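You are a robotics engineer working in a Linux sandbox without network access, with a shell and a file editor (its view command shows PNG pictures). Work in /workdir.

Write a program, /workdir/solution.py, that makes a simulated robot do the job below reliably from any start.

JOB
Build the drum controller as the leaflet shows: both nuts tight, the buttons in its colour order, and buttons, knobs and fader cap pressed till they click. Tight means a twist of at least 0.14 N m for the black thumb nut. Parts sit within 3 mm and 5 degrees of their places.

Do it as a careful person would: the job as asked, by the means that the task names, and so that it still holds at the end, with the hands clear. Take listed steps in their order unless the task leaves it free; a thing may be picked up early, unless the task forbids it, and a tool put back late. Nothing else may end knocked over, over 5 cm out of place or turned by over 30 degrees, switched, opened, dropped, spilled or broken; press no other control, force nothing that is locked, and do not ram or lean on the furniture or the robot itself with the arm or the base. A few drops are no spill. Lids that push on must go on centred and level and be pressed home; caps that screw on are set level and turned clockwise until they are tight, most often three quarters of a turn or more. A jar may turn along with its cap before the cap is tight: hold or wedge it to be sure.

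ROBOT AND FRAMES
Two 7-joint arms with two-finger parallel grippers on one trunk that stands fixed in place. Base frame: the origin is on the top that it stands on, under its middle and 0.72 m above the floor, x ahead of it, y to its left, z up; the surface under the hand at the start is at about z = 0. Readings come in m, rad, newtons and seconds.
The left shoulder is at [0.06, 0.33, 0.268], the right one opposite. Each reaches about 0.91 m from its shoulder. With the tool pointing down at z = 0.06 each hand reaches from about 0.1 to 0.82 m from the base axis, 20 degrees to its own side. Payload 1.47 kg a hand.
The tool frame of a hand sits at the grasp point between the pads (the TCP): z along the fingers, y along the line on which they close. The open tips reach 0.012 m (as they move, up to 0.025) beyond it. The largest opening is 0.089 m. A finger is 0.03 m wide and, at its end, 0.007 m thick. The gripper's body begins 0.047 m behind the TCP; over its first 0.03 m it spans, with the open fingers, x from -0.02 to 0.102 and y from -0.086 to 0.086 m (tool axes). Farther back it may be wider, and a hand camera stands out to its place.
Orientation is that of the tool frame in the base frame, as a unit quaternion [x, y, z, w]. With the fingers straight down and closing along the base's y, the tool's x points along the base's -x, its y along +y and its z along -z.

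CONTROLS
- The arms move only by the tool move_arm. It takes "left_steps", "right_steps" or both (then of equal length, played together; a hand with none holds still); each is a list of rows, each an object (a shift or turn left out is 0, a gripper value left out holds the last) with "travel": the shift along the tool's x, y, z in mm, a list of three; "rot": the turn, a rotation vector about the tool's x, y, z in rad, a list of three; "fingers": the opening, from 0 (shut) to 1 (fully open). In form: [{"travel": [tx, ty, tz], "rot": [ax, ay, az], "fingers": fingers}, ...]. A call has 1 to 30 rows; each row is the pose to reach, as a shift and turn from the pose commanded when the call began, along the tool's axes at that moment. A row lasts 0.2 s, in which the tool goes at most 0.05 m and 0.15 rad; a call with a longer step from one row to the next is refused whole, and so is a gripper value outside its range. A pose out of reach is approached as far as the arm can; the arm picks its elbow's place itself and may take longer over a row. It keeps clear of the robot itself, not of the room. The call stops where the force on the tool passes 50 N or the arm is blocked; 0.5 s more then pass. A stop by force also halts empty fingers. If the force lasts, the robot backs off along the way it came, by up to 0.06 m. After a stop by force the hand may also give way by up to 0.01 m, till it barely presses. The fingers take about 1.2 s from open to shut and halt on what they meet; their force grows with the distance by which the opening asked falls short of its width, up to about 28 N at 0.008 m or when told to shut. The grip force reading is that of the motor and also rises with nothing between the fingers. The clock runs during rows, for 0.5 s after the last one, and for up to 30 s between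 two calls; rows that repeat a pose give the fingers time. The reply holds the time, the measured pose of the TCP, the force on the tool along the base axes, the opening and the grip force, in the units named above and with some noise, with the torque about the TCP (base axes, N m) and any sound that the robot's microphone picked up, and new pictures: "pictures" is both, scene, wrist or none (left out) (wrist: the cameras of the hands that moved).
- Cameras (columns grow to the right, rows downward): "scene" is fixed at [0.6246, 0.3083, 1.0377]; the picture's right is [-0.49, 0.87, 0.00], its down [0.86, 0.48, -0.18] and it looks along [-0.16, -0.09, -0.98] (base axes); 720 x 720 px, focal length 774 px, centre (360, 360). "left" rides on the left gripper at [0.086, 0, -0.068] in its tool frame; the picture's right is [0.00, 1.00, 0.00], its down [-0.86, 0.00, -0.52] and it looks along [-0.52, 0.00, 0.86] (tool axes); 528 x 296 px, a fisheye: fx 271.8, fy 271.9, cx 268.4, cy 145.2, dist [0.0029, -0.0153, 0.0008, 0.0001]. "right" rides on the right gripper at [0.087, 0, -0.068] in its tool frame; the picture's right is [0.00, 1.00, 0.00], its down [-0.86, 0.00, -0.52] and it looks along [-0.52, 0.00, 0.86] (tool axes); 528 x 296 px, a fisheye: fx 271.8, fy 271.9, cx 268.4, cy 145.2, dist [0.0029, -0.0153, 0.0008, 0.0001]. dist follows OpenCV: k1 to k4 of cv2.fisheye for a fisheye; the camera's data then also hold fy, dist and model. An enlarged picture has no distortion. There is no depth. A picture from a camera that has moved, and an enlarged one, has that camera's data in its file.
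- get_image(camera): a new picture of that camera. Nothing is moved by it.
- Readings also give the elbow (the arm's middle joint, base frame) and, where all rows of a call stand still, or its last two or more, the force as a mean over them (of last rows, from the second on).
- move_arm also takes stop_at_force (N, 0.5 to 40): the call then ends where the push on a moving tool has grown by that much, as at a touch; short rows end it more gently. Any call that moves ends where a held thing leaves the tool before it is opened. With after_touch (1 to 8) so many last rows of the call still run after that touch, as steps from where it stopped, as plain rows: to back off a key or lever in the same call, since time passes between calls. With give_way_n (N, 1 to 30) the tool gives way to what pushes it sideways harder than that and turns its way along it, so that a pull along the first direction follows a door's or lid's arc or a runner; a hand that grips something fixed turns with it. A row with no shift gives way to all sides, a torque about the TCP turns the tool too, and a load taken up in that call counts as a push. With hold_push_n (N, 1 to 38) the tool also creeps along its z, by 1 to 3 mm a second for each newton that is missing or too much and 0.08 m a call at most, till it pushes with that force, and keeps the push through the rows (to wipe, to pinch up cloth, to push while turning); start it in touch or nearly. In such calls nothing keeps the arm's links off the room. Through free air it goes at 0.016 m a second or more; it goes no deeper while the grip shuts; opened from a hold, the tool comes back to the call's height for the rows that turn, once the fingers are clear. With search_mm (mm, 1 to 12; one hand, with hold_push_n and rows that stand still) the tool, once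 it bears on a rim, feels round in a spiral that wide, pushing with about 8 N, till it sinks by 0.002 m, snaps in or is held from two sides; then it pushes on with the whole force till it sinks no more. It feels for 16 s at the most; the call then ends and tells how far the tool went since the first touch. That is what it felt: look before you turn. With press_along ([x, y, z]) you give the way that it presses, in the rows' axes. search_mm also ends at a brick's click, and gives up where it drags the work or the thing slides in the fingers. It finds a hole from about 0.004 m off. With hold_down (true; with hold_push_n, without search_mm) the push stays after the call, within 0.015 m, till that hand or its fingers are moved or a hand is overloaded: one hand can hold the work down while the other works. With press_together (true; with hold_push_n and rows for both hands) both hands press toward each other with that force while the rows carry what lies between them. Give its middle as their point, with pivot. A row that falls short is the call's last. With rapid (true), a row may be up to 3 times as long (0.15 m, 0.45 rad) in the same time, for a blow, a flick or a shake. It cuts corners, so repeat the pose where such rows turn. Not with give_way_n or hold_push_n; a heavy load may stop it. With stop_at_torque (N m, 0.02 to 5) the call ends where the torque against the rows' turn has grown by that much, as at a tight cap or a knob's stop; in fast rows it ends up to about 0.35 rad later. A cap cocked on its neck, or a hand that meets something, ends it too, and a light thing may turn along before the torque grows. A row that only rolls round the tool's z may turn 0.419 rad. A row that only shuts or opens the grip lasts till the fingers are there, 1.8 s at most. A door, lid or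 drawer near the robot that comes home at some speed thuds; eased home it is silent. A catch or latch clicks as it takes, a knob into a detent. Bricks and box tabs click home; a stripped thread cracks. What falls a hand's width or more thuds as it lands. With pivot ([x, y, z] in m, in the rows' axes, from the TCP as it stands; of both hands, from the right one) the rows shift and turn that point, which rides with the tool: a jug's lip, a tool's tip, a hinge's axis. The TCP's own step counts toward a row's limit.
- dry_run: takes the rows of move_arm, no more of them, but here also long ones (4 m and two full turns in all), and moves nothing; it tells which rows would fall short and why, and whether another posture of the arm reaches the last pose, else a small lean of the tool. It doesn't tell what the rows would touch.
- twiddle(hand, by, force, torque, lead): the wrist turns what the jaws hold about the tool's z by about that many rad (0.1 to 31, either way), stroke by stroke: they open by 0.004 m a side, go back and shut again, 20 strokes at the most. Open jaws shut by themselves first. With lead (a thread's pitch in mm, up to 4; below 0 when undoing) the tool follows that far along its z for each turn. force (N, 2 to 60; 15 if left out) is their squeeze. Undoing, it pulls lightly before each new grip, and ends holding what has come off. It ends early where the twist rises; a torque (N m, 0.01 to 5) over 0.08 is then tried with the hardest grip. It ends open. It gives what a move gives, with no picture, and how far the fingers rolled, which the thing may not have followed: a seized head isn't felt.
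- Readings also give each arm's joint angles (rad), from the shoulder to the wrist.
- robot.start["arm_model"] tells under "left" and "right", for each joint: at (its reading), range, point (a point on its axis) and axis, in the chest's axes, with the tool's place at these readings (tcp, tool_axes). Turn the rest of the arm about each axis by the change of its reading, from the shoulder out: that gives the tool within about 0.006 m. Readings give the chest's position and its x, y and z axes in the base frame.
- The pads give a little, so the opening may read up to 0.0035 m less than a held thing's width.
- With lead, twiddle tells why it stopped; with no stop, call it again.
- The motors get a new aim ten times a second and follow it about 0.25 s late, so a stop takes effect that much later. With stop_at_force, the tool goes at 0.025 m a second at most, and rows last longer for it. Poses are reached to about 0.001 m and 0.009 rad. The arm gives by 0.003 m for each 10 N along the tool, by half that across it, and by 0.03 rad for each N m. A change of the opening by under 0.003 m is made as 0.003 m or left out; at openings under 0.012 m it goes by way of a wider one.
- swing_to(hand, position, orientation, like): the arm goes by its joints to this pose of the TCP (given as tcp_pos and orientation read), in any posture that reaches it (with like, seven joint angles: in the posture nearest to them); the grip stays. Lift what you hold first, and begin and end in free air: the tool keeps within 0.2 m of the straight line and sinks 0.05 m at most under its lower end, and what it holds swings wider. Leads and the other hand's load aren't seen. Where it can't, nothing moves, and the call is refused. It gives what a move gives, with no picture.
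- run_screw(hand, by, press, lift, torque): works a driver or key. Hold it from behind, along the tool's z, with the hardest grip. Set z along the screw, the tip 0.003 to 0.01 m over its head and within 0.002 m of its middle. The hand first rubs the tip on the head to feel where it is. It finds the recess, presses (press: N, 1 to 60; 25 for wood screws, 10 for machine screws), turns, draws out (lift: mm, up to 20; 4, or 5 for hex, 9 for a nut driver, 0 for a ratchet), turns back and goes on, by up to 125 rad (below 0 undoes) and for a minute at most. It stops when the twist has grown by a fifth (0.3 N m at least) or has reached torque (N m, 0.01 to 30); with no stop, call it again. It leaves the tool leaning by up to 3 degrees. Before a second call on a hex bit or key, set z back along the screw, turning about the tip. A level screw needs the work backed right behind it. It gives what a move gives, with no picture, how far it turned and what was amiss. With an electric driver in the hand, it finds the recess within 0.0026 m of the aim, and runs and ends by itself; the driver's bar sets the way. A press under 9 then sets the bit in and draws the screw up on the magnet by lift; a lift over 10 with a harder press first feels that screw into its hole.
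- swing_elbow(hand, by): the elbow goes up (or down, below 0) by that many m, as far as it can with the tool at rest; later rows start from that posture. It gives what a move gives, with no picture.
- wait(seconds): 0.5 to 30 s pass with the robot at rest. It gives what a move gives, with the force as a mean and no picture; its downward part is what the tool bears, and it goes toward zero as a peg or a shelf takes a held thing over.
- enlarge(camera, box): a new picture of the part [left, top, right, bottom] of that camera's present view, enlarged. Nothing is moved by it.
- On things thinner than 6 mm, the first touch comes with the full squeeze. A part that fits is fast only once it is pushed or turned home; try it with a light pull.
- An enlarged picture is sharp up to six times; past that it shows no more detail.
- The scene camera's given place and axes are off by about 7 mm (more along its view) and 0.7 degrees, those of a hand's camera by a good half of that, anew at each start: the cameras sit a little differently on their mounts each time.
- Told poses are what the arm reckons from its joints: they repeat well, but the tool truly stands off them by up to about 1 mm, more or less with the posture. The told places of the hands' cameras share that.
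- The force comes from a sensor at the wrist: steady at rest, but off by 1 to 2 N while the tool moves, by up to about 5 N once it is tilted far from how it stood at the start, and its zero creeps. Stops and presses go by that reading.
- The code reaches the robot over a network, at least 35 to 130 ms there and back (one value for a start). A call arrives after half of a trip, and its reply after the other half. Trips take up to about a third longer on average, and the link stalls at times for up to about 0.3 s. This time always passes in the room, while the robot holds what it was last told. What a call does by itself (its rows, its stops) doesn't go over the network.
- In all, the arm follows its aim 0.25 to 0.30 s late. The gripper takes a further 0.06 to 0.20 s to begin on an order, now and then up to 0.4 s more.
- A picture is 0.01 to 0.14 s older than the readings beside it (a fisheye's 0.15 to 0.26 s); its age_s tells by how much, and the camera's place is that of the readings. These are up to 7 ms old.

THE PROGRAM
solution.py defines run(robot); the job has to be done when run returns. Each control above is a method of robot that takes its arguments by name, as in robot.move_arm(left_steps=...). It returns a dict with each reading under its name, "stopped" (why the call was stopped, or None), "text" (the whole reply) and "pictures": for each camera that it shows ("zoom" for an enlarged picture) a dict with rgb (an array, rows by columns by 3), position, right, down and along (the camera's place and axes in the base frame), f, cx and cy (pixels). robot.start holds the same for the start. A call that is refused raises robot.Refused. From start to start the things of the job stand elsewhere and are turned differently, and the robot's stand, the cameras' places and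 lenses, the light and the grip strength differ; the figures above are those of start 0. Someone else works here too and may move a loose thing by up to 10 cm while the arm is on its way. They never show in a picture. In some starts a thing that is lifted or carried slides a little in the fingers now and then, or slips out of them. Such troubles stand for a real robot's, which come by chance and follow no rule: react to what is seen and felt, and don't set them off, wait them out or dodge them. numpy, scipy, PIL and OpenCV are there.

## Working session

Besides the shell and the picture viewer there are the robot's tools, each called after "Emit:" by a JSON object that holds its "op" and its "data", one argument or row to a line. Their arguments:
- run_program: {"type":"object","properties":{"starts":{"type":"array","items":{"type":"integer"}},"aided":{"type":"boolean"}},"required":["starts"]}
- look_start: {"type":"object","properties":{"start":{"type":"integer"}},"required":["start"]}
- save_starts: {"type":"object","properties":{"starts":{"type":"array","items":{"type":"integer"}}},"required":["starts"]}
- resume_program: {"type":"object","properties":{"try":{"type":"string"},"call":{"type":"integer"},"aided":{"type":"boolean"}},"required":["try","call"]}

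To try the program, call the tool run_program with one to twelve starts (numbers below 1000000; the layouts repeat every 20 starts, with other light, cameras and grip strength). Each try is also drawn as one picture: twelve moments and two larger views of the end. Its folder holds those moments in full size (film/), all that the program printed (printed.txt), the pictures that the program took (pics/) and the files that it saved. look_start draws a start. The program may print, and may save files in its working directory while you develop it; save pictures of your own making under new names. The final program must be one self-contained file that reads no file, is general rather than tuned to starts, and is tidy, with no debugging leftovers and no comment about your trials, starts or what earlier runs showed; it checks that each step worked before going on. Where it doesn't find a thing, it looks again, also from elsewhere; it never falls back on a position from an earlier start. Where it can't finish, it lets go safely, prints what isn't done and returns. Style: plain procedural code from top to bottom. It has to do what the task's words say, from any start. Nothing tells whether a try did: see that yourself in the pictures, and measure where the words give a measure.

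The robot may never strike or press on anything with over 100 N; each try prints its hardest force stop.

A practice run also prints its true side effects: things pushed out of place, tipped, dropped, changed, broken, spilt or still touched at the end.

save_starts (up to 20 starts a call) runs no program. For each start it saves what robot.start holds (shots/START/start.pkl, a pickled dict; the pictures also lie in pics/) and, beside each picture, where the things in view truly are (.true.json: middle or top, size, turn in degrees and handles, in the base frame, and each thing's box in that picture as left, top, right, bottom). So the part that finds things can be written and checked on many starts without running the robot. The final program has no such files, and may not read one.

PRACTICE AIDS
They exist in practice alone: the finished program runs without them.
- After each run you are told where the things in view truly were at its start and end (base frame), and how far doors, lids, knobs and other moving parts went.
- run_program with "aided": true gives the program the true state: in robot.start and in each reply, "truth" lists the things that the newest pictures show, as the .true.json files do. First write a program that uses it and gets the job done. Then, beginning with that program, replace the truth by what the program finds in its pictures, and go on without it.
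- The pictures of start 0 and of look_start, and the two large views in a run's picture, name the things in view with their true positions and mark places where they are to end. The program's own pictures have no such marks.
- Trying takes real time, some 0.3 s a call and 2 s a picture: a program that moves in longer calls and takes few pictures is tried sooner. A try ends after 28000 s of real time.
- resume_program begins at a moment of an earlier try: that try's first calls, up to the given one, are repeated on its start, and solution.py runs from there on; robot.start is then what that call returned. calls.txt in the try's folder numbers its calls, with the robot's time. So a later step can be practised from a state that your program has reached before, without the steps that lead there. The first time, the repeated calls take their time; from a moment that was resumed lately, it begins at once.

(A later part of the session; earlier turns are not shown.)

```bash
cd /workdir && cat src/10_head.py src/30_arm.py src/35_world.py src/90_run.py
```

```text
"""Builds the drum controller: face plate, thumb nuts, buttons, knobs and fader cap.

Lengths are in metres and angles in radians. A pose is a 4 x 4 matrix. The frame of the case
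and of the face plate has x along the long side and y toward the knobs. The frame of a small
part has its origin in the middle of its foot and z toward its top. The left hand does the work.
"""
from collections import Counter
from contextlib import suppress
from functools import partial
from types import SimpleNamespace

import cv2
import numpy as np
from scipy import ndimage
from scipy.optimize import least_squares
from scipy.spatial.transform import Rotation

MM = 0.001
DEG = np.pi / 180
UP = np.array([0.0, 0.0, 1.0])

# The work board, the case and the face plate.
BOARD_HALF = (0.35, 0.15)
BOARD_RIM = 0.004
BOARD_TOP = 0.009
CASE_HALF = (0.115, 0.075)
CASE_TOP = 0.045
CIRCUIT_TOP = 0.0253
PLATE_HALF = (0.113, 0.073)
PLATE_THICK = 0.003
PLATE_TOP = CASE_TOP + PLATE_THICK
SLOT_HALF = (0.026, 0.0025)
HANDLE_X = 0.099
HANDLE_WIDTH = 0.008
RAIL_TOP = 0.023
RAILS_X = (-0.281, -0.155)
PLATE_ON_RAILS = (-0.218, 0.025, RAIL_TOP + PLATE_THICK - BOARD_TOP)
LEAFLET_LEAN = 36 * DEG
LEAFLET_WIDTH = 0.42
TABLE_EDGE = -0.188
CARRYING_SPACE = ((-0.3, -0.1, 0), (0.2, 0.1, 0.4))
BUTTON_HOLES = np.array([(x, y) for y in (-2, -44) for x in (-63, -21, 21, 63)]) * MM
STUDS = np.array([(-99, 48), (99, 48)]) * MM
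SHAFTS = np.array([(-60, 48), (-18, 48)]) * MM
LEVER = np.array([42, 48]) * MM

# The hand.
FULL_OPENING = 0.089
SPARE_OPENING = 0.01
NUT_TORQUE = 0.2
PAD_SHIFTS = np.array([(x, 0, z) for x in range(-10, 11, 2) for z in range(-4, 9)]) * MM

# A clear edge in levels per pixel, and how far blur may move an outline in or out.
EDGE_STRENGTH = 4.0
EDGE_BLEED = 0.2 * MM

# Leeways in fitting an outline: how freely a thing may shift along x, y, z and turn about them.
LEVEL = np.array([0.01, 0.01, 0, 0, 0, 0.2])
NEAR_LEVEL = np.array([0.01, 0.01, 0.0005, 0, 0, 0.2])
LOOSE = np.array([0.003, 0.003, 0.002, 0.15, 0.15, 0.15])
LOOSE_PLATE = np.array([0.001, 0.001, 0.001, 0.015, 0.015, 0.015])
JUST_TAKEN = np.array([0.001, 0.0003, 0.0003, 0.003, 0.03, 0.003])
CARRIED = np.array([0.0003, 0.0003, 0.003, 0.003, 0.03, 0.003])

# Places on the board over which the hand's camera looks for parts.
STATIONS = [(-0.28, -0.11), (-0.28, 0.09), (-0.08, 0.09), (-0.08, -0.11),
            (0.12, -0.11), (0.12, 0.09), (0.32, 0.09), (0.32, -0.11)]
MIDDLE_STATIONS = [(0.03, 0), (-0.1, 0), (0.15, 0), (-0.22, 0), (0.03, 0.08), (0.03, -0.08)]
OUTER_STATIONS = [(x * side, 0.15 * side) for side in (1, -1)
                  for x in (0.42, 0.21, 0, -0.21, -0.42)]


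class Trouble(Exception):
    """A step did not work; the message tells what was amiss."""


# ---------------------------------------------------------------- arm model and obstacles

def read_arm(start, hand):
    model = start["arm_model"][hand]
    chest = pose_of(start["chest position"], np.transpose(start["chest axes"]))
    axis = unit(np.array(model["axis"]) @ chest[:3, :3].T)
    cross = np.array([np.cross(np.eye(3), a) for a in axis])
    tool = Rotation.from_matrix(np.transpose(model["tool_axes"])).as_matrix()
    return SimpleNamespace(at=np.array(model["at"]), limits=np.array(model["range"]), axis=axis,
                           cross=cross, point=placed(chest, model["point"]),
                           tool=chest @ pose_of(model["tcp"], tool))


def forward(arm, joints):
    """For rows of joint angles: the tool poses, and the axes and points of the joints."""
    link = np.tile(np.eye(4), (len(joints), 1, 1))
    axes, points = [], []
    for i in range(7):
        axes.append(link[:, :3, :3] @ arm.axis[i])
        points.append(link[:, :3, :3] @ arm.point[i] + link[:, :3, 3])
        angle = (joints[:, i] - arm.at[i])[:, None, None]
        step = np.tile(np.eye(4), (len(joints), 1, 1))
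        step[:, :3, :3] += (np.sin(angle) * arm.cross[i]
                            + (1 - np.cos(angle)) * (arm.cross[i] @ arm.cross[i]))
        step[:, :3, 3] = arm.point[i] - step[:, :3, :3] @ arm.point[i]
        link = link @ step
    return link @ arm.tool, np.stack(axes, 1), np.stack(points, 1)


def pose_at(arm, joints):
    return forward(arm, joints[None])[0][0]


def solve_joints(arm, tools, seeds, rounds=40, lever=0.25):
    """Joint angles near the seeds that reach the tool poses, and which of them do. A turn of the
    tool counts as the shift that it makes at the end of the lever."""
    joints = seeds.copy()
    low, high = arm.limits[:, 0] + 0.1, arm.limits[:, 1] - 0.1
    for i in range(rounds):
        reached, axes, points = forward(arm, joints)
        twist = rotation_vector(tools[:, :3, :3] @ reached[:, :3, :3].transpose(0, 2, 1))
        error = np.hstack([tools[:, :3, 3] - reached[:, :3, 3], lever * twist])
        jacobian = np.concatenate([np.cross(axes, reached[:, None, :3, 3] - points),
                                   lever * axes], 2)
        square = jacobian.transpose(0, 2, 1) @ jacobian + 1e-4 * np.eye(6)
        upright = -0.2 * joints * [0, 0, 1, 0, 0.3, 0, 0] * (i < rounds - 10)
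        wanted = error - np.einsum("nij,ni->nj", jacobian, upright)
        step = upright + (jacobian @ np.linalg.solve(square, wanted[..., None]))[..., 0]
        joints += step / np.maximum(1, np.abs(step).max(1, keepdims=True) / 0.4)
        joints[:, :6] = np.clip(joints[:, :6], low[:6], high[:6])
        joints[:, 6] = (joints[:, 6] + np.pi) % (2 * np.pi) - np.pi
    return joints, (length(error) < 0.5 * MM) & (np.abs(joints[:, 6]) < high[6] - 0.1)


def fingertip(width):
    """How far the fingertips reach beyond the TCP at this opening."""
    return np.sqrt(0.055 ** 2 - (width / 2 - 0.009) ** 2) - 0.030


def finger_points(width):
    """Points on the fingers in the tool frame, those of their tips first."""
    points = []
    for back in (0, 0.003, 0.007, 0.012, 0.019, 0.028, 0.04):
        for x in np.linspace(-0.015, 0.015, 9 if back < 0.01 else 5):
            for y in (width / 2, width / 2 + 0.007 + 0.15 * back):
                points += [(x, side * y, fingertip(width) - back) for side in (-1, 1)]
    return np.array(points)


def hand_balls(width):
    """Balls (x, y, z, radius) in the tool frame that cover the hand behind its fingers."""
    balls = [(0.097, 0, -0.078, 0.021), (0.07, 0, -0.10, 0.012),
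             (0, 0, -0.15, 0.042), (0, 0, -0.19, 0.046)]
    for side in (-1, 1):
        balls += [(0, side * (width / 2 + 0.019), fingertip(width) - 0.05, 0.014),
                  (0, side * (width / 2 + 0.032), -0.048, 0.016)]
        balls += [(-0.05, side * 0.012, z, 0.009) for z in (-0.086, -0.111)]
    balls += [(x, y, z, 0.02) for x in (-0.014, 0.016) for y in (-0.034, 0, 0.034)
              for z in (-0.066, -0.105)]
    return np.array(balls)


def arm_balls(arm, joints):
    """Middles and radii of balls that cover the elbow, the forearm and the wrist."""
    tools, axes, points = forward(arm, joints)
    elbow, wrist = points[:, 3], points[:, 5]
    forearm = axes[:, 4] * np.sign(np.sum(axes[:, 4] * (elbow - wrist), 1))[:, None]
    middles = [elbow, wrist + 0.29 * forearm, wrist + 0.2 * forearm, wrist + 0.1 * forearm, wrist,
               tools[:, :3, 3] - 0.245 * tools[:, :3, 2]]
    return np.stack(middles, 1), np.array([0.09, 0.07, 0.06, 0.075, 0.075, 0.055])


def box(pose, low, high):
    """A solid is the inverse of its pose, its half sizes, and whether it is round."""
    low, high = np.array(low), np.array(high)
    return inverse(pose @ shift(*(low + high) / 2)), (high - low) / 2, False


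def slab(pose, half, depth):
    """A box that hangs under the plane z = 0 of a pose."""
    return box(pose, (-half[0], -half[1], -depth), (*half, 0))


def cylinder(pose, radius, low, high):
    half = np.array([radius, (high - low) / 2])
    return inverse(pose @ shift(z=(low + high) / 2)), half, True


def solid_corners(solid, margin):
    to_solid, half, is_round = solid
    half = half + margin
    rim = half[0] * circle(16) if is_round else half[:2] * [(1, 1), (1, -1), (-1, 1), (-1, -1)]
    corners = np.vstack([at_height(rim, -half[-1]), at_height(rim, half[-1])])
    return placed(inverse(to_solid), corners)


def clearance(solids, points):
    """The distance from each point to the nearest solid, below zero inside one."""
    nearest = np.full(points.shape[:-1], np.inf)
    for to_solid, half, is_round in solids:
        local = np.abs(placed(to_solid, points))
        if is_round:
            local = np.stack([np.hypot(local[..., 0], local[..., 1]), local[..., 2]], -1)
        outside = local - half
        nearest = np.minimum(nearest, length(np.maximum(outside, 0))
                             + np.minimum(outside.max(-1), 0))
    return nearest


def carried(tools, points):
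    """Points of the tool frame, in the base frame, for each of several tool poses."""
    return points @ tools[:, :3, :3].transpose(0, 2, 1) + tools[:, None, :3, 3]


def finger_room(solids, tools, width):
    return clearance(solids, carried(tools, finger_points(width))).min(1)


def hand_room(solids, tools, width):
    balls = hand_balls(width)
    return (clearance(solids, carried(tools, balls[:, :3])) - balls[:, 3]).min(1)


def arm_room(job, solids, joints):
    middles, radii = arm_balls(job.arm, joints)
    return (clearance(solids, middles) - radii).min(1)


def postures(job, tools, solids):
    """The best posture for each tool pose, and its cost, infinite where there is none."""
    wrist = tools[:, :3, 3] - 0.245 * tools[:, :3, 2] - job.arm.point[0]
    best, costs = np.zeros((len(tools), 7)), np.full(len(tools), np.inf)
    for forearm_roll in (0.0, 1.2, -1.2):
        seeds = np.tile([0, 0.2, 0, 1.9, forearm_roll, 0.9, 0], (len(tools), 1))
        seeds[:, 0] = np.arctan2(wrist[:, 1], wrist[:, 0]) * job.arm.axis[0, 2]
        joints, reached = solve_joints(job.arm, tools, seeds)
        size = np.abs(joints)
        cost = (0.5 * size[:, 2] ** 2 + 0.25 * size[:, 4] ** 2 + 0.04 * size[:, 6] ** 2
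                + 4 * np.maximum(size[:, 6] - 2.4, 0) + 4 * np.maximum(0.9 - joints[:, 3], 0)
                + 4 * np.maximum(joints[:, 3] - 2.85, 0) + np.maximum(size[:, 0] - 1.4, 0))
        cost[~reached | (joints[:, 3] < 0.55) | (arm_room(job, solids, joints) < 0.005)] = np.inf
        best[cost < costs] = joints[cost < costs]
        costs = np.minimum(cost, costs)
    return best, costs


def plate_solids(plate):
    return [slab(plate, PLATE_HALF, PLATE_THICK)] + handle_solids(plate)


def handle_solids(plate):
    return [box(plate, (x - 0.0045, -0.061, 0), (x + 0.0045, 0.009, 0.028))
            for x in (-HANDLE_X, HANDLE_X)]


def pin_solids(case):
    return [cylinder(case @ shift(*pin), 0.004, 0, 0.015) for pin in (*STUDS, *SHAFTS, LEVER)]


def large_solids(job):
    """The space behind the robot, its trunk, the arm's column, the leaflet, case and plate."""
    column = shift(*job.arm.point[0, :2])
    solids = [box(np.eye(4), (-2, -2, 0), (-0.2, 2, 2)),
              cylinder(np.eye(4), 0.07, 0, 1),
              cylinder(column, 0.065, 0, 0.02),
              cylinder(column, 0.052, 0, 0.16),
              cylinder(column, 0.068, 0.16, 0.34)]
    if job.leaflet is not None:
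        solids.append(job.leaflet)
    if job.case is not None:
        solids += [slab(job.case, CASE_HALF, 0.04)] + pin_solids(job.case)
    if job.plate is not None:
        solids += plate_solids(job.plate)
    return solids


def leaflet_solid(foot, left, right):
    return box(foot @ turn(x=-LEAFLET_LEAN), (left, 0, 0), (right, 0.3, 0.335))


def rail_solids(job):
    return [box(job.board, (x - 0.007, -0.05, 0), (x + 0.007, 0.1, RAIL_TOP - BOARD_TOP))
            for x in RAILS_X]


def supports(job):
    """The table, the board with its rails, and the large things."""
    solids = [box(np.eye(4), (-2, -2, -1), (2, 2, 0))] + large_solids(job)
    if job.board is not None:
        solids += [slab(job.board, BOARD_HALF, 0.03)] + rail_solids(job)
    return solids


def obstacles(job, without=None):
    """Everything known to stand in the hand's way, but for one part."""
    return supports(job) + part_solids(job.parts + job.fitted, without)


# ---------------------------------------------------------------- the job

def places_of(shape, colours, spots):
    return [SimpleNamespace(shape=shape, colour=colour, spot=spot)
            for colour, spot in zip(colours, spots)]


# The small parts in the leaflet's order.
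PLACES = [*places_of(NUT, ["black", "black"], STUDS),
          *places_of(BUTTON, ["blue", "green", "green", "white"], BUTTON_HOLES[:4]),
          *places_of(BUTTON, ["red", "red", "yellow", "white"], BUTTON_HOLES[4:]),
          *places_of(KNOB, ["orange", "orange"], SHAFTS),
          *places_of(CAP, ["black"], [LEVER])]


def new_job(robot):
    """What the program knows of the robot and the things, nearly nothing at first."""
    job = SimpleNamespace(robot=robot, reading=robot.start, arm=read_arm(robot.start, "left"),
                          correction=np.eye(4), sounds="", held=None, plate_grip=None,
                          board=None, leaflet=None, case=None, plate=None, laid=False,
                          parts=[], fitted=[], sought_in_vain=[])
    job.aim = tool_pose(job)
    job.mount = inverse(job.aim) @ camera_pose(robot.start["pictures"]["left"])
    return job


def free_hand(job):
    """Sets down what the hand still holds, opens it and draws it up."""
    rest(job)
    job.aim = tool_pose(job)
    holding, job.grip_width = opening(job) > 4 * MM, opening(job)
    if holding and job.plate_grip is not None:
        put_plate_back(job)
    elif holding and job.held is not None and not is_fast(job):
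        glide(job, lifted(job.aim, 0.035), 5 * MM)
        look_at_work(job)
        put_aside(job)
    else:
        let_go(job)


def recover(job):
    """After a mishap: frees the hand and looks anew where the case and the plate are."""
    free_hand(job)
    if job.laid:
        look_at_work(job)
    elif job.parts:
        locate_plate(job, tool_pose(job) if job.plate is None else job.plate)
        with suppress(Trouble):
            locate_case(job)
        take_stock(job, [view for view, _ in survey(job, STATIONS)])


def check_result(job):
    """Looks whether every part shows at its place."""
    set_fingers(job, FULL_OPENING)
    view = look_at_work(job)
    for place in PLACES:
        if seen_at(job, view, place.colour, place) is None:
            raise Trouble(f"the {place.colour} {place.shape.name} does not show at its place")


def persist(job, step, *details):
    """Does a step, and after a mishap does it anew, a few times at most."""
    for attempt in range(8):
        try:
            if attempt > 0:
                recover(job)
            step(job, *details)
            return True
        except Trouble as trouble:
            print(f"Mishap: {trouble}.")
    return False


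def give_up(job):
    """Lets go safely, at worst on what lies straight below, and lifts the hand clear."""
    with suppress(Trouble):
        free_hand(job)
    with suppress(Trouble):
        if job.held is not None or job.plate_grip is not None:
            feel_toward(job, shift(z=0.03 - job.aim[2, 3]) @ job.aim, 5 * MM, 4)
            let_go(job)
    with suppress(Trouble):
        glide(job, shift(z=max(0.2 - job.aim[2, 3], 0)) @ job.aim)


def run(robot):
    job = new_job(robot)
    steps = [("find the things", look_around), ("lay the face plate on the case", lay_plate)]
    steps += [(f"fit the {place.colour} {place.shape.name}", fit_small_part, place)
              for place in PLACES]
    steps += [("check the finished controller", check_result)]
    while steps and persist(job, *steps[0][1:]):
        steps.pop(0)
    if steps:
        give_up(job)
        print("Not done: " + "; ".join(step[0] for step in steps) + ".")
    else:
        print("The drum controller is built.")
```

```bash
cd /workdir && cat src/75_grasp.py src/82_handling.py
```

```text
# ---------------------------------------------------------------- planning grasps

def turn_onto(start, goal, short=0.0):
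    """The least turn from one direction to another, stopping short by an angle."""
    angle = np.arccos(np.clip(start @ goal, -1, 1))
    return turn(*unit(np.cross(start, goal)) * (angle - short))


def shortfall(room, wanted):
    """A cost that is 0 with the room wanted and grows to 1 with none."""
    return np.clip(1 - room / wanted, 0, None) ** 2


def obstacles_near(job, tools, distance, without):
    points = tools[:, :3, 3]
    return [solid for solid in obstacles(job, without)
            if clearance([solid], points).min() < distance]


def rate_tools(job, tools, width, without):
    """Postures and costs for tool poses close to things, the cost infinite where one won't do."""
    room = hand_room(obstacles_near(job, tools, 0.3, without), tools, width)
    joints, costs = np.zeros((len(tools), 7)), np.full(len(tools), np.inf)
    free = room > 2 * MM
    if free.any():
        joints[free], costs[free] = postures(job, tools[free], obstacles(job, without))
    return joints, costs + 3 * shortfall(room, 0.012)


def finger_cost(job, tools, width, without):
    near = obstacles_near(job, tools, 0.08, without)
    room = np.minimum(finger_room(near, tools, width),
                      finger_room(near, tools, width + SPARE_OPENING))
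    return np.where(room > MM, 3 * shortfall(room, 4 * MM), np.inf)


def grip_from_above(shape, yaw):
    """The tool's pose in the frame of a part that it holds from above."""
    height, width = shape.grip
    return shift(z=height) @ hand_down(yaw) @ shift(z=-fingertip(width))


def plan_grasp(job, part):
    """A grasp from straight above on an upright part, or None."""
    if tilt_of(part.pose) > DEG:
        return None
    width = part.shape.grip[1]
    tools = np.array([part.pose @ grip_from_above(part.shape, yaw)
                      for yaw in angles(2 if part.shape is CAP else 36)])
    joints, costs = rate_tools(job, tools, width + SPARE_OPENING, part)
    costs += finger_cost(job, tools, width, part)
    best = costs.argmin()
    if np.isfinite(costs[best]):
        return SimpleNamespace(tool=tools[best], joints=joints[best], width=width, cost=costs[best])
    return None


def closing_lines(part):
    """The near-level directions along which the jaws can close on a part, each with the width
    there and points, midway between the jaws, at which the pads would bear."""
    shape, axes = part.shape, part.pose[:3, :3]
    heights = np.linspace(*shape.waist, 5)
    if shape is CAP:
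        end_face = [(x, 0, z) for x in (-0.0065, 0, 0.0065) for z in heights]
        side_face = [(0, y, z) for y in (-0.0105, 0, 0.0105) for z in heights]
        lines = [(axes[:, 1], 0.022, end_face), (axes[:, 0], 0.014, side_face)]
    else:
        level = unit(np.cross(UP, axes[:, 2] + 1e-6 * axes[:, 0]))
        diameter = 2 * shape.corners[:, 0].max()
        lines = [(placed(turn(*angle * axes[:, 2]), level), diameter, np.outer(heights, UP))
                 for angle in angles(12) / 2]
        end_face = at_height(length(shape.pieces[0][:, :2]).min() * circle(12), shape.height / 2)
        lines.append((axes[:, 2], shape.height, end_face))
    return [(side * line, width, placed(part.pose, points)) for line, width, points in lines
            for side in (-1, 1) if abs(line[2]) < 0.55]


def righting_turns(part, line):
    """The turns after which a part may be let go, each with a cost. A part that lies may be left
    to tip the last of the way, and one on its head is first laid on its side. Where there is
    no room for either, it is moved as it is."""
    axis, tilt = part.pose[:3, 2], tilt_of(part.pose)
    if tilt < 55 * DEG:
        return [(turn_onto(axis, UP), 0)]
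    turns = [(np.eye(4), 60 if part.moved else 15)]
    if abs(line @ axis) > 0.5:
        return turns
    if tilt < 125 * DEG:
        return turns + [(turn_onto(axis, UP, short * DEG), (short / 15) ** 2)
                        for short in (0, 10, 15, 20)]
    flank = unit(np.cross(line, axis))
    return turns + [(turn_onto(side * flank, UP, short * DEG), (short / 8) ** 2)
                    for side in (-1, 1) for short in (0, 8)]


def lean_cost(tool):
    lean = np.pi - tilt_of(tool)
    return lean ** 2 + (max(lean - 52 * DEG, 0) / (8 * DEG)) ** 2


def leaning_tools(part):
    """Tool poses at all leans with the fingertips at the middle of a part, each with the width
    between the jaws and the points at which the pads would bear."""
    leaning = []
    for line, width, points in closing_lines(part):
        down = unit(line * line[2] - UP)
        upright = pose_of(points.mean(0), np.transpose([np.cross(line, down), line, down]))
        leaning += [(upright @ turn(y=lean * DEG) @ shift(z=-fingertip(width)), width, points)
                    for lean in range(-40, 61, 5)]
    return leaning


def holds_around(tool, width, points):
    """Poses near that of the tool in which the pads cover these points, and their costs."""
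    tools = np.tile(tool, (len(PAD_SHIFTS), 1, 1))
    tools[:, :3, 3] = placed(tool, PAD_SHIFTS)
    on_pad = carried(inverse(tools), points)
    inside = np.minimum(fingertip(width) - on_pad[..., 2], 0.015 - np.abs(on_pad[..., 0]))
    costs = (12 * shortfall(inside.max(1), 6 * MM)
             + 2 * shortfall(np.clip(inside, 0, 6 * MM).mean(1), 6 * MM))
    firm = inside.max(1) > 2.5 * MM
    return tools[firm], costs[firm]


def drops_from(tools, width, corners):
    """How far a part with these corners must drop because the hand reaches lower than it."""
    tips = np.vstack([finger_points(width)[:36], finger_points(width + SPARE_OPENING)[:36]])
    balls = hand_balls(width + SPARE_OPENING)
    lowest = np.minimum(carried(tools, tips)[..., 2].min(1) - 1.2 * MM,
                        (carried(tools, balls[:, :3])[..., 2] - balls[:, 3]).min(1) - 8 * MM)
    return np.maximum(corners[:, 2].min() - lowest, 0)


def possible_moves(job, part):
    """Groups of grasps in reach that share a lean and a righting turn, with their costs."""
    leaning = leaning_tools(part)
    joints, reach_costs = rate_tools(job, np.array([tool for tool, _, _ in leaning]), 0.035, part)
    moves = []
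    for i in np.flatnonzero(np.isfinite(reach_costs)):
        tool, width, points = leaning[i]
        tools, hold_costs = holds_around(tool, width, points)
        for righting, tipping_cost in righting_turns(part, tool[:3, 1]):
            corners = placed(righting @ part.pose, part.shape.corners)
            drops = drops_from(righting @ tools, width, corners)
            costs = (reach_costs[i] + hold_costs + tipping_cost + (drops / (3 * MM)) ** 2
                     + lean_cost(tool) + lean_cost(righting @ tool))
            low = drops < 7 * MM
            if low.any():
                moves.append(SimpleNamespace(tools=tools[low], costs=costs[low], drops=drops[low],
                                             righting=righting, joints=joints[i], width=width))
    return moves


def plan_moves(job, part):
    """Ways to take a part at any lean and to set it down the right way up, the best first."""
    chosen = []
    for move in sorted(possible_moves(job, part), key=lambda move: move.costs.min()):
        if sum(other.cost < move.costs.min() for other in chosen) >= 6:
            break
        costs = move.costs + finger_cost(job, move.tools, move.width, part)
        best = costs.argmin()
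        move.tool, move.drop, move.cost = move.tools[best], move.drops[best], costs[best]
        if np.isfinite(move.cost):
            chosen.append(move)
    return sorted(chosen, key=lambda move: move.cost)


def free_spots(job, part):
    """Places on the board, in easy reach, with their costs: the roomy and near ones first."""
    spots = grid_on(job.board, np.subtract(BOARD_HALF, 0.045), 0.015).reshape(-1, 3)
    reach = length((spots - job.arm.point[0])[:, :2])
    spots = spots[(reach > 0.27) & (reach < 0.62)]
    solids = large_solids(job) + rail_solids(job) + part_solids(job.parts, part)
    room = clearance(solids, spots + 0.012 * UP)
    costs = 8 * shortfall(room, 0.07) + 2 * length(spots - part.pose[:3, 3])
    costs[room < 0.03] = np.inf
    chosen = []
    while len(chosen) < 12 and np.isfinite(costs.min()):
        chosen.append((spots[costs.argmin()], costs.min()))
        costs[length(spots - chosen[-1][0]) < 0.035] = np.inf
    return chosen


def plan_setting_down(job, part, move):
    """Where and how turned the tool lets go of a part that it moves, or None."""
    pose = move.righting @ part.pose
    foot = placed(pose, part.shape.corners)[:, 2].min()
    middle = placed(pose, part.shape.middle)
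    tool = shift(*-middle[:2], move.drop - foot) @ move.righting @ move.tool
    spots = free_spots(job, part)
    if not spots:
        return None
    tools = np.array([turned for spot, _ in spots for turned in shift(*spot) @ all_round(tool, 18)])
    joints, costs = rate_tools(job, tools, move.width + SPARE_OPENING, part)
    costs += finger_cost(job, tools, move.width, part)
    costs += np.repeat([cost for _, cost in spots], 18)
    wrist_flips = joints[:, 5] * move.joints[5] < 0
    costs += 0.3 * length((joints - move.joints)[:, :6]) + 1.5 * wrist_flips
    best = costs.argmin()
    if np.isfinite(costs[best]):
        return SimpleNamespace(tool=tools[best], joints=joints[best], cost=costs[best])
    return None


# ---------------------------------------------------------------- taking and moving parts

def shut_on(job, width):
    set_fingers(job, 0)
    if abs(opening(job) - width) > 3.5 * MM:
        raise Trouble("the fingers did not shut on the thing")
    job.grip_width = opening(job)


def check_grip(job):
    if abs(opening(job) - job.grip_width) > 3 * MM:
        raise Trouble("the thing slipped in the fingers")


def lifted(tool, height):
    """The tool moved as nearly upward as lets its jaws pass by what stands between them."""
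    return shift(*height * unit(UP - tool[:3, 1] * tool[2, 1])) @ tool


def held_pose(job):
    return tool_pose(job) @ job.in_tool


def look_in_hand(job, leeway, reaches):
    """Measures how the held part sits between the fingers."""
    part, before = job.held, job.in_tool
    view = hand_view(job, placed(held_pose(job), part.shape.middle), 0.035)
    view.pose = job.mount @ job.correction
    job.in_tool = fit_part(shade_sights(job, [view]), part.shape, before, leeway, reaches)
    part.pose = held_pose(job)
    change = inverse(before) @ job.in_tool
    if length(change[:3, 3]) > 5 * MM or tilt_of(change) > 6 * DEG:
        raise Trouble(f"the {part.shape.name} slid in the fingers")


def take_hold(job, part, grasp):
    """Shuts the fingers on a part with a planned grasp, after a last look from just above it."""
    above = lifted(grasp.tool, 0.035)
    set_fingers(job, grasp.width + SPARE_OPENING)
    travel(job, above, posture_near(job, grasp.joints, above))
    job.tare = rest(job)
    view = hand_view(job, middle_of(part), 0.04)
    leeway = LEVEL * [1, 1, 0, 0, 0, part.shape is CAP and tilt_of(part.pose) < DEG]
    pose = fit_part(shade_sights(job, [view]), part.shape, part.pose, leeway, (2, 1.5, 1, 0.7))
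    sights = edge_sights(job, [view], part.colour, middle_of(part))
    moved = length(pose[:3, 3] - part.pose[:3, 3])
    part.exact = False
    if moved > 4 * MM or match_outline(sights, part.shape, pose)[0] < 0.33:
        raise Trouble(f"the {part.shape.name} is no longer where it was")
    tool = pose @ inverse(part.pose) @ grasp.tool
    part.pose = pose
    if feel_toward(job, tool, 5 * MM, 5):
        raise Trouble(f"the fingers met something beside the {part.shape.name}")
    shut_on(job, grasp.width)
    off_middle = (inverse(tool_pose(job)) @ tool)[1, 3]
    job.held, job.in_tool = part, shift(y=-off_middle) @ inverse(tool_pose(job)) @ pose
    job.parts = [other for other in job.parts if other is not part]


def is_fast(job):
    """Whether the held part sits at a place of the plate and withstands a light pull."""
    foot = placed(inverse(job.plate), held_pose(job)[:3, 3])
    off_place = min(length(foot[:2] - place.spot) for place in PLACES)
    if off_place > 6 * MM or foot[2] > job.held.shape.mouth + 2 * MM:
        return False
    start = job.aim
    glide(job, lifted(start, 3 * MM), MM)
    fast = job.tare - rest(job, 0.5) > 1.5
    glide(job, start, MM, touch=12)
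    return fast


def lift(job):
    glide(job, lifted(job.aim, 0.035), 8 * MM)
    check_grip(job)


def carry(job, goal, joints):
    """Carries the held part to a tool pose, in a posture near the given one."""
    load = placed(job.in_tool, job.held.shape.corners[::3])
    travel(job, goal, posture_near(job, joints, goal), load)
    job.tare = rest(job)
    check_grip(job)


def let_go(job, height=0.04):
    """Opens the fingers a little and draws them up and away."""
    job.held = job.plate_grip = None
    set_fingers(job, opening(job) + SPARE_OPENING)
    glide(job, lifted(job.aim, height), 8 * MM)


def set_down(job, place):
    """Lowers the held part to a planned tool pose, lets go, and looks how it then lies."""
    part = job.held
    carry(job, shift(z=0.03) @ place.tool, place.joints)
    if not feel_toward(job, shift(z=6 * MM) @ place.tool, 5 * MM, 4):
        glide(job, place.tool, MM, touch=3)
    part.pose, part.moved = held_pose(job), True
    job.parts.append(part)
    let_go(job)
    inspect(job, part)


def put_aside(job):
    """Sets the held part down on a free place."""
    part = job.held
    part.pose = held_pose(job)
    righting = turn_onto(part.pose[:3, 2], UP) if tilt_of(part.pose) < 25 * DEG else np.eye(4)
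    move = SimpleNamespace(tool=tool_pose(job), joints=joint_angles(job), width=opening(job),
                           righting=righting)
    for move.drop in (0, 3 * MM, 6 * MM):
        place = plan_setting_down(job, part, move)
        if place is not None:
            set_down(job, place)
            return
    raise Trouble(f"there is no place to set the {part.shape.name} down")


def stand_in_reach(job, wanted):
    """Moves a part that can't be taken from above to a free place, upright if that can be.
    Where no grasp reaches it, a neighbour is moved out of the way."""
    for part in sorted(job.parts, key=lambda part: length(middle_of(part) - middle_of(wanted)))[:3]:
        plans = [(move, plan_setting_down(job, part, move)) for move in plan_moves(job, part)[:6]]
        plans = [(move, place) for move, place in plans if place is not None]
        if plans:
            move, place = min(plans, key=lambda plan: plan[0].cost + plan[1].cost)
            take_hold(job, part, move)
            lift(job)
            set_down(job, place)
            return
    raise Trouble(f"no grasp reaches the {wanted.shape.name}")


def parts_for(job, place):
    return [part for part in job.parts
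            if part.exact and part.colour == place.colour and part.shape is place.shape]


def choose_part(job, place):
    """The nearest loose part that belongs at a place. Searches first if there is none, or if
    another part has newly gone missing."""
    if not parts_for(job, place) or not set(missing_colours(job)) <= set(job.sought_in_vain):
        search_parts(job)
        job.sought_in_vain = missing_colours(job)
    if not parts_for(job, place):
        raise Trouble(f"no {place.colour} {place.shape.name} was found")
    return min(parts_for(job, place), key=lambda part: distance_to_spot(job, part, place.spot))


def distance_to_spot(job, part, spot):
    return length(placed(inverse(job.plate), part.pose[:3, 3])[:2] - spot)


def fetch(job, place):
    """Ends with the fingers shut from above on an upright part for this place."""
    for _ in range(6):
        part = choose_part(job, place)
        grasp = plan_grasp(job, part)
        if grasp is not None:
            take_hold(job, part, grasp)
            look_in_hand(job, JUST_TAKEN, (2, 1.5, 1, 0.7))
            return
        stand_in_reach(job, part)
    raise Trouble(f"the {place.shape.name} would not stand upright")
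```

```bash
cd /workdir && cat src/85_steps.py src/80_stock.py
```

```text
# ---------------------------------------------------------------- the face plate

def look_at_held_plate(job):
    """Measures how the plate hangs in the hand. Gives its pose and the view of it."""
    rest(job)
    check_grip(job)
    tool = tool_pose(job)
    plate = tool @ inverse(job.plate_grip)
    view = hand_view(job, placed(tool, (0.02, 0, 0.03)) + 0.3 * (plate - tool)[:3, 3], 0.07)
    plate, share = fit_loose_plate(view, plate)
    if share < 0.5:
        raise Trouble("the face plate was not seen well in the hand")
    job.plate_grip = inverse(plate) @ tool
    return plate, without_solids(view, plate_solids(plate))


def take_plate(job):
    """Lifts the plate by a handle, near its balance line."""
    grips = np.array([shift(x, -0.003, 0.005) @ hand_down(yaw) @ shift(z=-fingertip(HANDLE_WIDTH))
                      for x in (HANDLE_X, -HANDLE_X) for yaw in (np.pi / 2, -np.pi / 2)])
    joints, costs = rate_tools(job, job.plate @ shift(z=0.04) @ grips, 0.03, None)
    costs += rate_tools(job, job.case @ shift(z=0.04) @ grips, 0.03, None)[1] + [0, 1, 0, 1]
    if not np.isfinite(costs.min()):
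        raise Trouble("no handle of the face plate is in reach")
    grip = grips[costs.argmin()]
    set_fingers(job, 0.03)
    travel(job, job.plate @ shift(z=0.04) @ grip, joints[costs.argmin()])
    rest(job)
    view = hand_view(job, placed(job.plate, grip[:3, 3] * [0.7, 0, 0]), 0.08)
    plate, share = fit_loose_plate(view, job.plate)
    if share < 0.5 or length((plate @ grip - job.plate @ grip)[:3, 3]) > 8 * MM:
        raise Trouble("the face plate is no longer where it was")
    job.plate = plate
    if feel_toward(job, plate @ grip, 5 * MM, 6):
        raise Trouble("the fingers met something beside the handle")
    shut_on(job, HANDLE_WIDTH)
    job.plate, job.plate_grip = None, grip
    glide(job, level_pose(*plate[:2, 3], CASE_TOP + 0.042, yaw_of(plate)) @ grip, 8 * MM)
    look_at_held_plate(job)


def carry_plate(job, over):
    """Carries the plate, level, to a height that clears the pins, over a pose."""
    corners = at_height(rectangle_edge(PLATE_HALF, 0.01)[0], -PLATE_THICK)
    goal = level_pose(*over[:2, 3], CASE_TOP + 0.042, yaw_of(over)) @ job.plate_grip
    travel(job, goal, load=placed(inverse(job.plate_grip), corners))


def put_plate_back(job):
    rails = job.board @ shift(*PLATE_ON_RAILS)
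    glide(job, shift(z=0.025) @ job.aim, 5 * MM)
    carry_plate(job, rails)
    feel_toward(job, rails @ job.plate_grip, 3 * MM, 5)
    let_go(job, 0.05)


def stud_holes_off(plate, pose):
    """How far the stud holes are from where they would be with the plate at a pose."""
    return placed(plate, at_height(STUDS, 0)) - placed(pose, at_height(STUDS, 0))


def lower_plate(job, aside):
    """Lines the held plate up over the pins, or that far aside, and lowers it. Tells whether it
    went over them."""
    hover = job.case @ shift(*aside, 0.022)
    for _ in range(8):
        plate, view = look_at_held_plate(job)
        if plate[2, 3] > CASE_TOP + 0.03 and not case_shows(job, view):
            raise Trouble("the case is no longer where it was")
        if length(stud_holes_off(plate, hover) * [1, 1, 0.5]).max() < 0.5 * MM:
            break
        glide(job, hover @ inverse(plate) @ job.aim, 4 * MM, touch=6)
    glide(job, shift(z=-0.021) @ job.aim, 2 * MM, touch=6)
    plate, _ = look_at_held_plate(job)
    if length(stud_holes_off(plate, job.case @ shift(z=PLATE_THICK))).max() < 5 * MM:
        return True
    glide(job, shift(z=0.015) @ job.aim, 4 * MM)
    return False


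def plate_is_seated(job):
    gaps = stud_holes_off(job.plate, job.case @ shift(z=PLATE_THICK))
    return length(gaps * [1, 1, 0.7]).max() < 3 * MM


def lay_plate(job):
    """Lays the face plate on the case, over its studs, shafts and lever."""
    if not plate_is_seated(job):
        take_plate(job)
        carry_plate(job, job.case)
        asides = [(0, 0), (0, MM), (0, -MM), (MM, 0), (-MM, 0)]
        if not any(lower_plate(job, aside) for aside in asides):
            raise Trouble("the face plate did not go over the studs")
        job.plate = job.case @ shift(z=PLATE_THICK)
        let_go(job, 0.05)
        locate_plate(job, job.case)
    if not plate_is_seated(job):
        raise Trouble("the face plate does not lie flat on the case")
    job.laid = True
    move_work(job, level_pose(*job.plate[:2, 3], PLATE_TOP, yaw_of(job.plate)))


# ---------------------------------------------------------------- fitting the small parts

def height_over_plate(job):
    return held_pose(job)[2, 3] - PLATE_TOP


def line_up(job, spot):
    """Brings the held part just over its spot on the plate."""
    shape = job.held.shape
    turns = np.array(all_round(np.eye(4), 2 if shape is CAP else 36))
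    tools = job.plate @ shift(*spot, shape.seat + 2 * MM) @ turns @ inverse(job.in_tool)
    joints, costs = rate_tools(job, tools, opening(job) + SPARE_OPENING, None)
    costs += finger_cost(job, tools, opening(job), None)
    costs += 10 * length((carried(tools, np.array([[0.01, 0, 0]]))[:, 0] - job.plate[:3, 3])[:, :2])
    if not np.isfinite(costs.min()):
        raise Trouble(f"the place of the {shape.name} is out of reach")
    over = shift(*spot, shape.mouth + 3 * MM) @ turns[costs.argmin()]
    carry(job, shift(z=0.02) @ job.plate @ over @ inverse(job.in_tool), joints[costs.argmin()])
    look_in_hand(job, CARRIED, (3, 3, 2, 1.5, 1, 0.7))
    view = hand_view(job, placed(tool_pose(job), (0.01, 0, 0.06)), 0.08)
    if not refit_work(job, view, job.plate):
        raise Trouble("the case is no longer where it was")
    if feel_toward(job, job.plate @ over @ inverse(job.in_tool), 4 * MM, 4):
        raise Trouble(f"the {shape.name} met something over its place")
    rest(job, 0.5)


def push(job, force, rolls=(0,) * 6, **manner):
    """Pushes along the tool with a force while the tool rolls through these angles."""
    rows = [{"rot": [0, 0, roll]} for roll in rolls]
    command(job, "move_arm", left_steps=rows, hold_push_n=force, **manner)
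    job.aim = tool_pose(job)


def work_in(job, force, **manner):
    push(job, force, **manner)
    check_grip(job)
    push(job, 1)


def set_in(job, spot):
    """Lowers the held part into its hole or onto its pin. Where it bears on the rim, it is
    twisted to and fro, and failing that it feels for its way."""
    shape = job.held.shape
    halfway = (shape.mouth + shape.rest) / 2
    line_up(job, spot)
    glide(job, shift(z=shape.seat - height_over_plate(job)) @ job.aim, 1.5 * MM, touch=3)
    check_grip(job)
    if height_over_plate(job) > shape.rest + 2 * MM:
        twist = (0.04 if shape is CAP else 0.22) * np.sin(np.r_[0, angles(14), 0])
        work_in(job, 6, rolls=twist.tolist(), give_way_n=1)
    if height_over_plate(job) > halfway:
        work_in(job, 10, search_mm=4)
    if height_over_plate(job) > halfway:
        raise Trouble(f"the {shape.name} did not go in")


def screw_tight(job):
    """Turns the held nut until it takes well over the twist that counts as tight."""
    job.held = None
    for _ in range(5):
        reply = command(job, "twiddle", hand="left", by=31, torque=NUT_TORQUE, lead=1.0)
        job.aim = tool_pose(job)
        if reply["stopped"]:
            break
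    if "rose to the torque" not in str(reply["stopped"]):
        raise Trouble("the thumb nut did not get tight")


def press_home(job, part):
    """Sets the shut fingers on a part's top, presses until it clicks unless it is a nut, and
    feels whether it then sits at its seat."""
    top = placed(part.pose, UP * part.shape.height) + UP * (PLATE_TOP - job.plate[2, 3])
    seated = shift(*top) @ hand_down(yaw_of(job.aim)) @ shift(z=-fingertip(0))
    set_fingers(job, 0)
    glide(job, shift(z=5 * MM) @ seated, 5 * MM, touch=4)
    push(job, 6, give_way_n=3)
    if part.shape is not NUT and job.aim[2, 3] < seated[2, 3] + 4 * MM:
        for force in (20, 30, 38, 38):
            if "snap" not in job.sounds:
                push(job, force, give_way_n=3)
        if "snap" not in job.sounds:
            glide(job, shift(z=-2 * MM) @ job.aim, 0.4 * MM)
    push(job, 1, give_way_n=1)
    height = job.aim[2, 3] - seated[2, 3]
    glide(job, shift(z=0.035) @ seated, 8 * MM)
    if abs(height) > 2.5 * MM:
        raise Trouble(f"the {part.shape.name} is not down at its seat")
    if part.shape is not NUT and "snap" not in job.sounds:
        raise Trouble(f"the {part.shape.name} did not click")


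def fit_small_part(job, place):
    """Fetches a part, sets it in unless it is already fast at its place, and fastens it."""
    fetch(job, place)
    part = job.held
    if not is_fast(job):
        lift(job)
        job.sounds = ""
        set_in(job, place.spot)
    elif distance_to_spot(job, part, place.spot) > 4 * MM:
        raise Trouble(f"the {part.shape.name} is stuck")
    if part.shape is NUT:
        screw_tight(job)
    let_go(job, 0.025)
    part.pose = job.plate @ shift(*place.spot, part.shape.seat)
    press_home(job, part)
    part.exact = True
    job.fitted.append(part)


# ---------------------------------------------------------------- taking stock

def locate_board(job):
    """Finds the board in the fixed camera's picture, with the arm elsewhere if need be."""
    for bearing in (None, 45 * DEG, -20 * DEG):
        if bearing is not None:
            aside = level_pose(*job.arm.point[0, :2], 0.42, bearing) @ shift(x=0.3)
            travel(job, aside @ hand_down(0))
        job.board = find_board([scene_view(job)])
        if job.board is not None:
            job.leaflet = leaflet_solid(job.board @ shift(0, 0.16, -BOARD_TOP), -0.45, 0.35)
            return
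    raise Trouble("the work board was not found")


def survey(job, stations, distance=0.3):
    """Yields views from high over these places on the board, and the points looked at."""
    for point in placed(job.board, at_height(stations, 0)):
        try:
            look_down_at(job, point, distance)
        except Trouble:
            continue
        yield hand_view(job, point, 0.53 * distance), point


def locate_case(job):
    """Finds the case by its contact rings and calibrates the camera on them."""
    for view, point in survey(job, MIDDLE_STATIONS, 0.33):
        case = find_case(view, point)[0]
        if case is not None:
            job.case = case
            calibrate_camera(job)
            return
    raise Trouble("the case was not found")


def locate_plate(job, expected):
    """Finds the face plate near where it is expected, or wherever else it has come to lie."""
    stations = [placed(inverse(job.board), expected[:3, 3])[:2], *MIDDLE_STATIONS]
    for view, point in survey(job, stations, 0.32):
        fits = [fit_loose_plate(view, search_plate(view, (*point[:2], z), angles(240)))
                for z in (0.014, 0.026, 0.046, 0.062)]
        plate, share = max(fits, key=lambda fit: fit[1])
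        if share > 0.6:
            job.plate = plate
            return
    raise Trouble("the face plate was not found")


def move_work(job, plate):
    """Notes that the laid plate, and with it the case and what is fitted, stands at this pose."""
    for part in job.fitted:
        part.pose = plate @ inverse(job.plate) @ part.pose
    job.plate, job.case = plate, plate @ shift(z=-PLATE_THICK)


def refit_work(job, view, guess):
    """Corrects the pose of the laid plate from a view. Tells whether it showed near the guess."""
    before = job.plate
    move_work(job, level_pose(*guess[:2, 3], PLATE_TOP, yaw_of(guess)))
    held = [] if job.held is None else [part_of(job.held.colour, job.held.shape, held_pose(job))]
    view = without_solids(view, part_solids(job.fitted + held) + pin_solids(job.case))
    plate, share = fit_plate(view, job.plate, NEAR_LEVEL, (3, 2, 2, 1, 0.7))
    move_work(job, plate if share > 0.55 else before)
    return share > 0.55


def look_at_work(job):
    """Finds the case with its plate again, also if it has been moved. Gives the view of it."""
    stations = [placed(inverse(job.board), job.plate[:3, 3])[:2], *MIDDLE_STATIONS]
    yaws = yaw_of(job.plate) + np.radians(np.arange(-87, 88, 1.5))
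    for view, point in survey(job, stations):
        if (refit_work(job, view, job.plate)
                or refit_work(job, view, search_plate(view, (*point[:2], PLATE_TOP), yaws))):
            return view
    raise Trouble("the face plate was not seen on the case")


def look_closely(job, part, earlier):
    """A close view of a part: the first from above, further ones from well apart."""
    point = middle_of(part)
    tools = looking_poses(job, point, 0.17, angles(18), np.radians([40, 25, 10, -5, -20, -35]))
    sides = unit(carried(tools, job.mount[None, :3, 3])[:, 0] - point)
    lines = point + sides[:, None] * np.linspace(0.015, 0.1, 12)[:, None]
    penalties = 6 * shortfall(clearance(obstacles(job, part), lines).min(1), 0.012)
    if earlier:
        before = unit(np.array([view.pose[:3, 3] for view in earlier]) - point)
        apart = np.arccos(np.clip(sides @ before.T, -1, 1)).min(1)
        penalties += 8 * shortfall(apart, 50 * DEG) - sides[:, 2]
        if len(earlier) > 1:
            penalties -= 3 * np.abs(sides @ part.pose[:3, 2])
    else:
        penalties -= 4 * sides[:, 2]
    go_to_best(job, tools, penalties)
    return without_solids(hand_view(job, point, 0.04), part_solids(job.fitted))


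def inspect(job, part):
    """Learns from close by what a part is and how it lies, or strikes it off the list."""
    views = []
    try:
        while len(views) < (2 if tilt_of(part.pose) < DEG else 3):
            views.append(look_closely(job, part, views))
            if len(views) > 1:
                part.score, part.shape, part.pose = identify(job, views, part)
    except Trouble:
        part.score = 0
    part.exact = part.score > 0.42
    if part.exact and part.shape is BUTTON:
        part.colour = button_colour(job, views, part.pose)
    job.parts = distinct([other for other in job.parts if other is not part or part.exact])


def missing_colours(job):
    """The colours of which parts are not accounted for."""
    needed = Counter((place.colour, place.shape.name) for place in PLACES)
    known = Counter((part.colour, part.shape.name) for part in job.parts + job.fitted if part.exact)
    return sorted({colour for colour, _ in needed - known})


def follow_up(job, sightings):
    """Inspects sightings, the clear ones first, while parts of their colour are missing."""
    job.parts = distinct(job.parts + sightings)
    along_board = sorted(job.parts, key=lambda part: middle_of(part) @ job.board[:3, 0])
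    for part in sorted(along_board, key=lambda part: -min(part.score, 0.5)):
        if not part.exact and part.colour in missing_colours(job):
            inspect(job, part)
    job.parts = [part for part in job.parts if part.exact]


def take_stock(job, views):
    """Lists the loose parts. Those that are known and still there need no close look."""
    sightings = [part for view in views for part in spot_parts(job, view)]
    for part in job.parts:
        part.exact &= any(length(middle_of(sighting) - middle_of(part)) < 4 * MM
                          for sighting in sightings if sighting.colour == part.colour)
    follow_up(job, sightings)


def search_parts(job):
    """Seeks missing parts: where they were last seen, at the free places of the face plate, on
    the board, all over the plate and around the board."""
    set_fingers(job, FULL_OPENING)
    follow_up(job, [])
    work = look_at_work(job)
    for colour in missing_colours(job):
        sitting = [seen_at(job, work, colour, place) for place in PLACES[len(job.fitted):]
                   if SHAPES[place.colour] == SHAPES[colour]]
        job.parts = distinct(job.parts + [part for part in sitting if part is not None])
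    if missing_colours(job):
        take_stock(job, [view for view, _ in survey(job, STATIONS)])
    for colour in missing_colours(job):
        follow_up(job, spot_on_plate(job, work, colour))
    if missing_colours(job):
        follow_up(job, [part for view, _ in survey(job, OUTER_STATIONS)
                        for part in spot_parts(job, view)])


def look_around(job):
    """Finds the board, the case, the leaflet, the face plate and the loose parts."""
    park_right_arm(job)
    locate_board(job)
    locate_case(job)
    views = [view for view, _ in survey(job, STATIONS)]
    if len(views) < 4:
        raise Trouble("too little of the work board is in reach")
    fit_board(job, views)
    job.board_rgb = board_colour(views, job.board)
    job.leaflet = find_leaflet(job, views) or job.leaflet
    locate_plate(job, job.board @ shift(*PLATE_ON_RAILS))
    take_stock(job, views)
```

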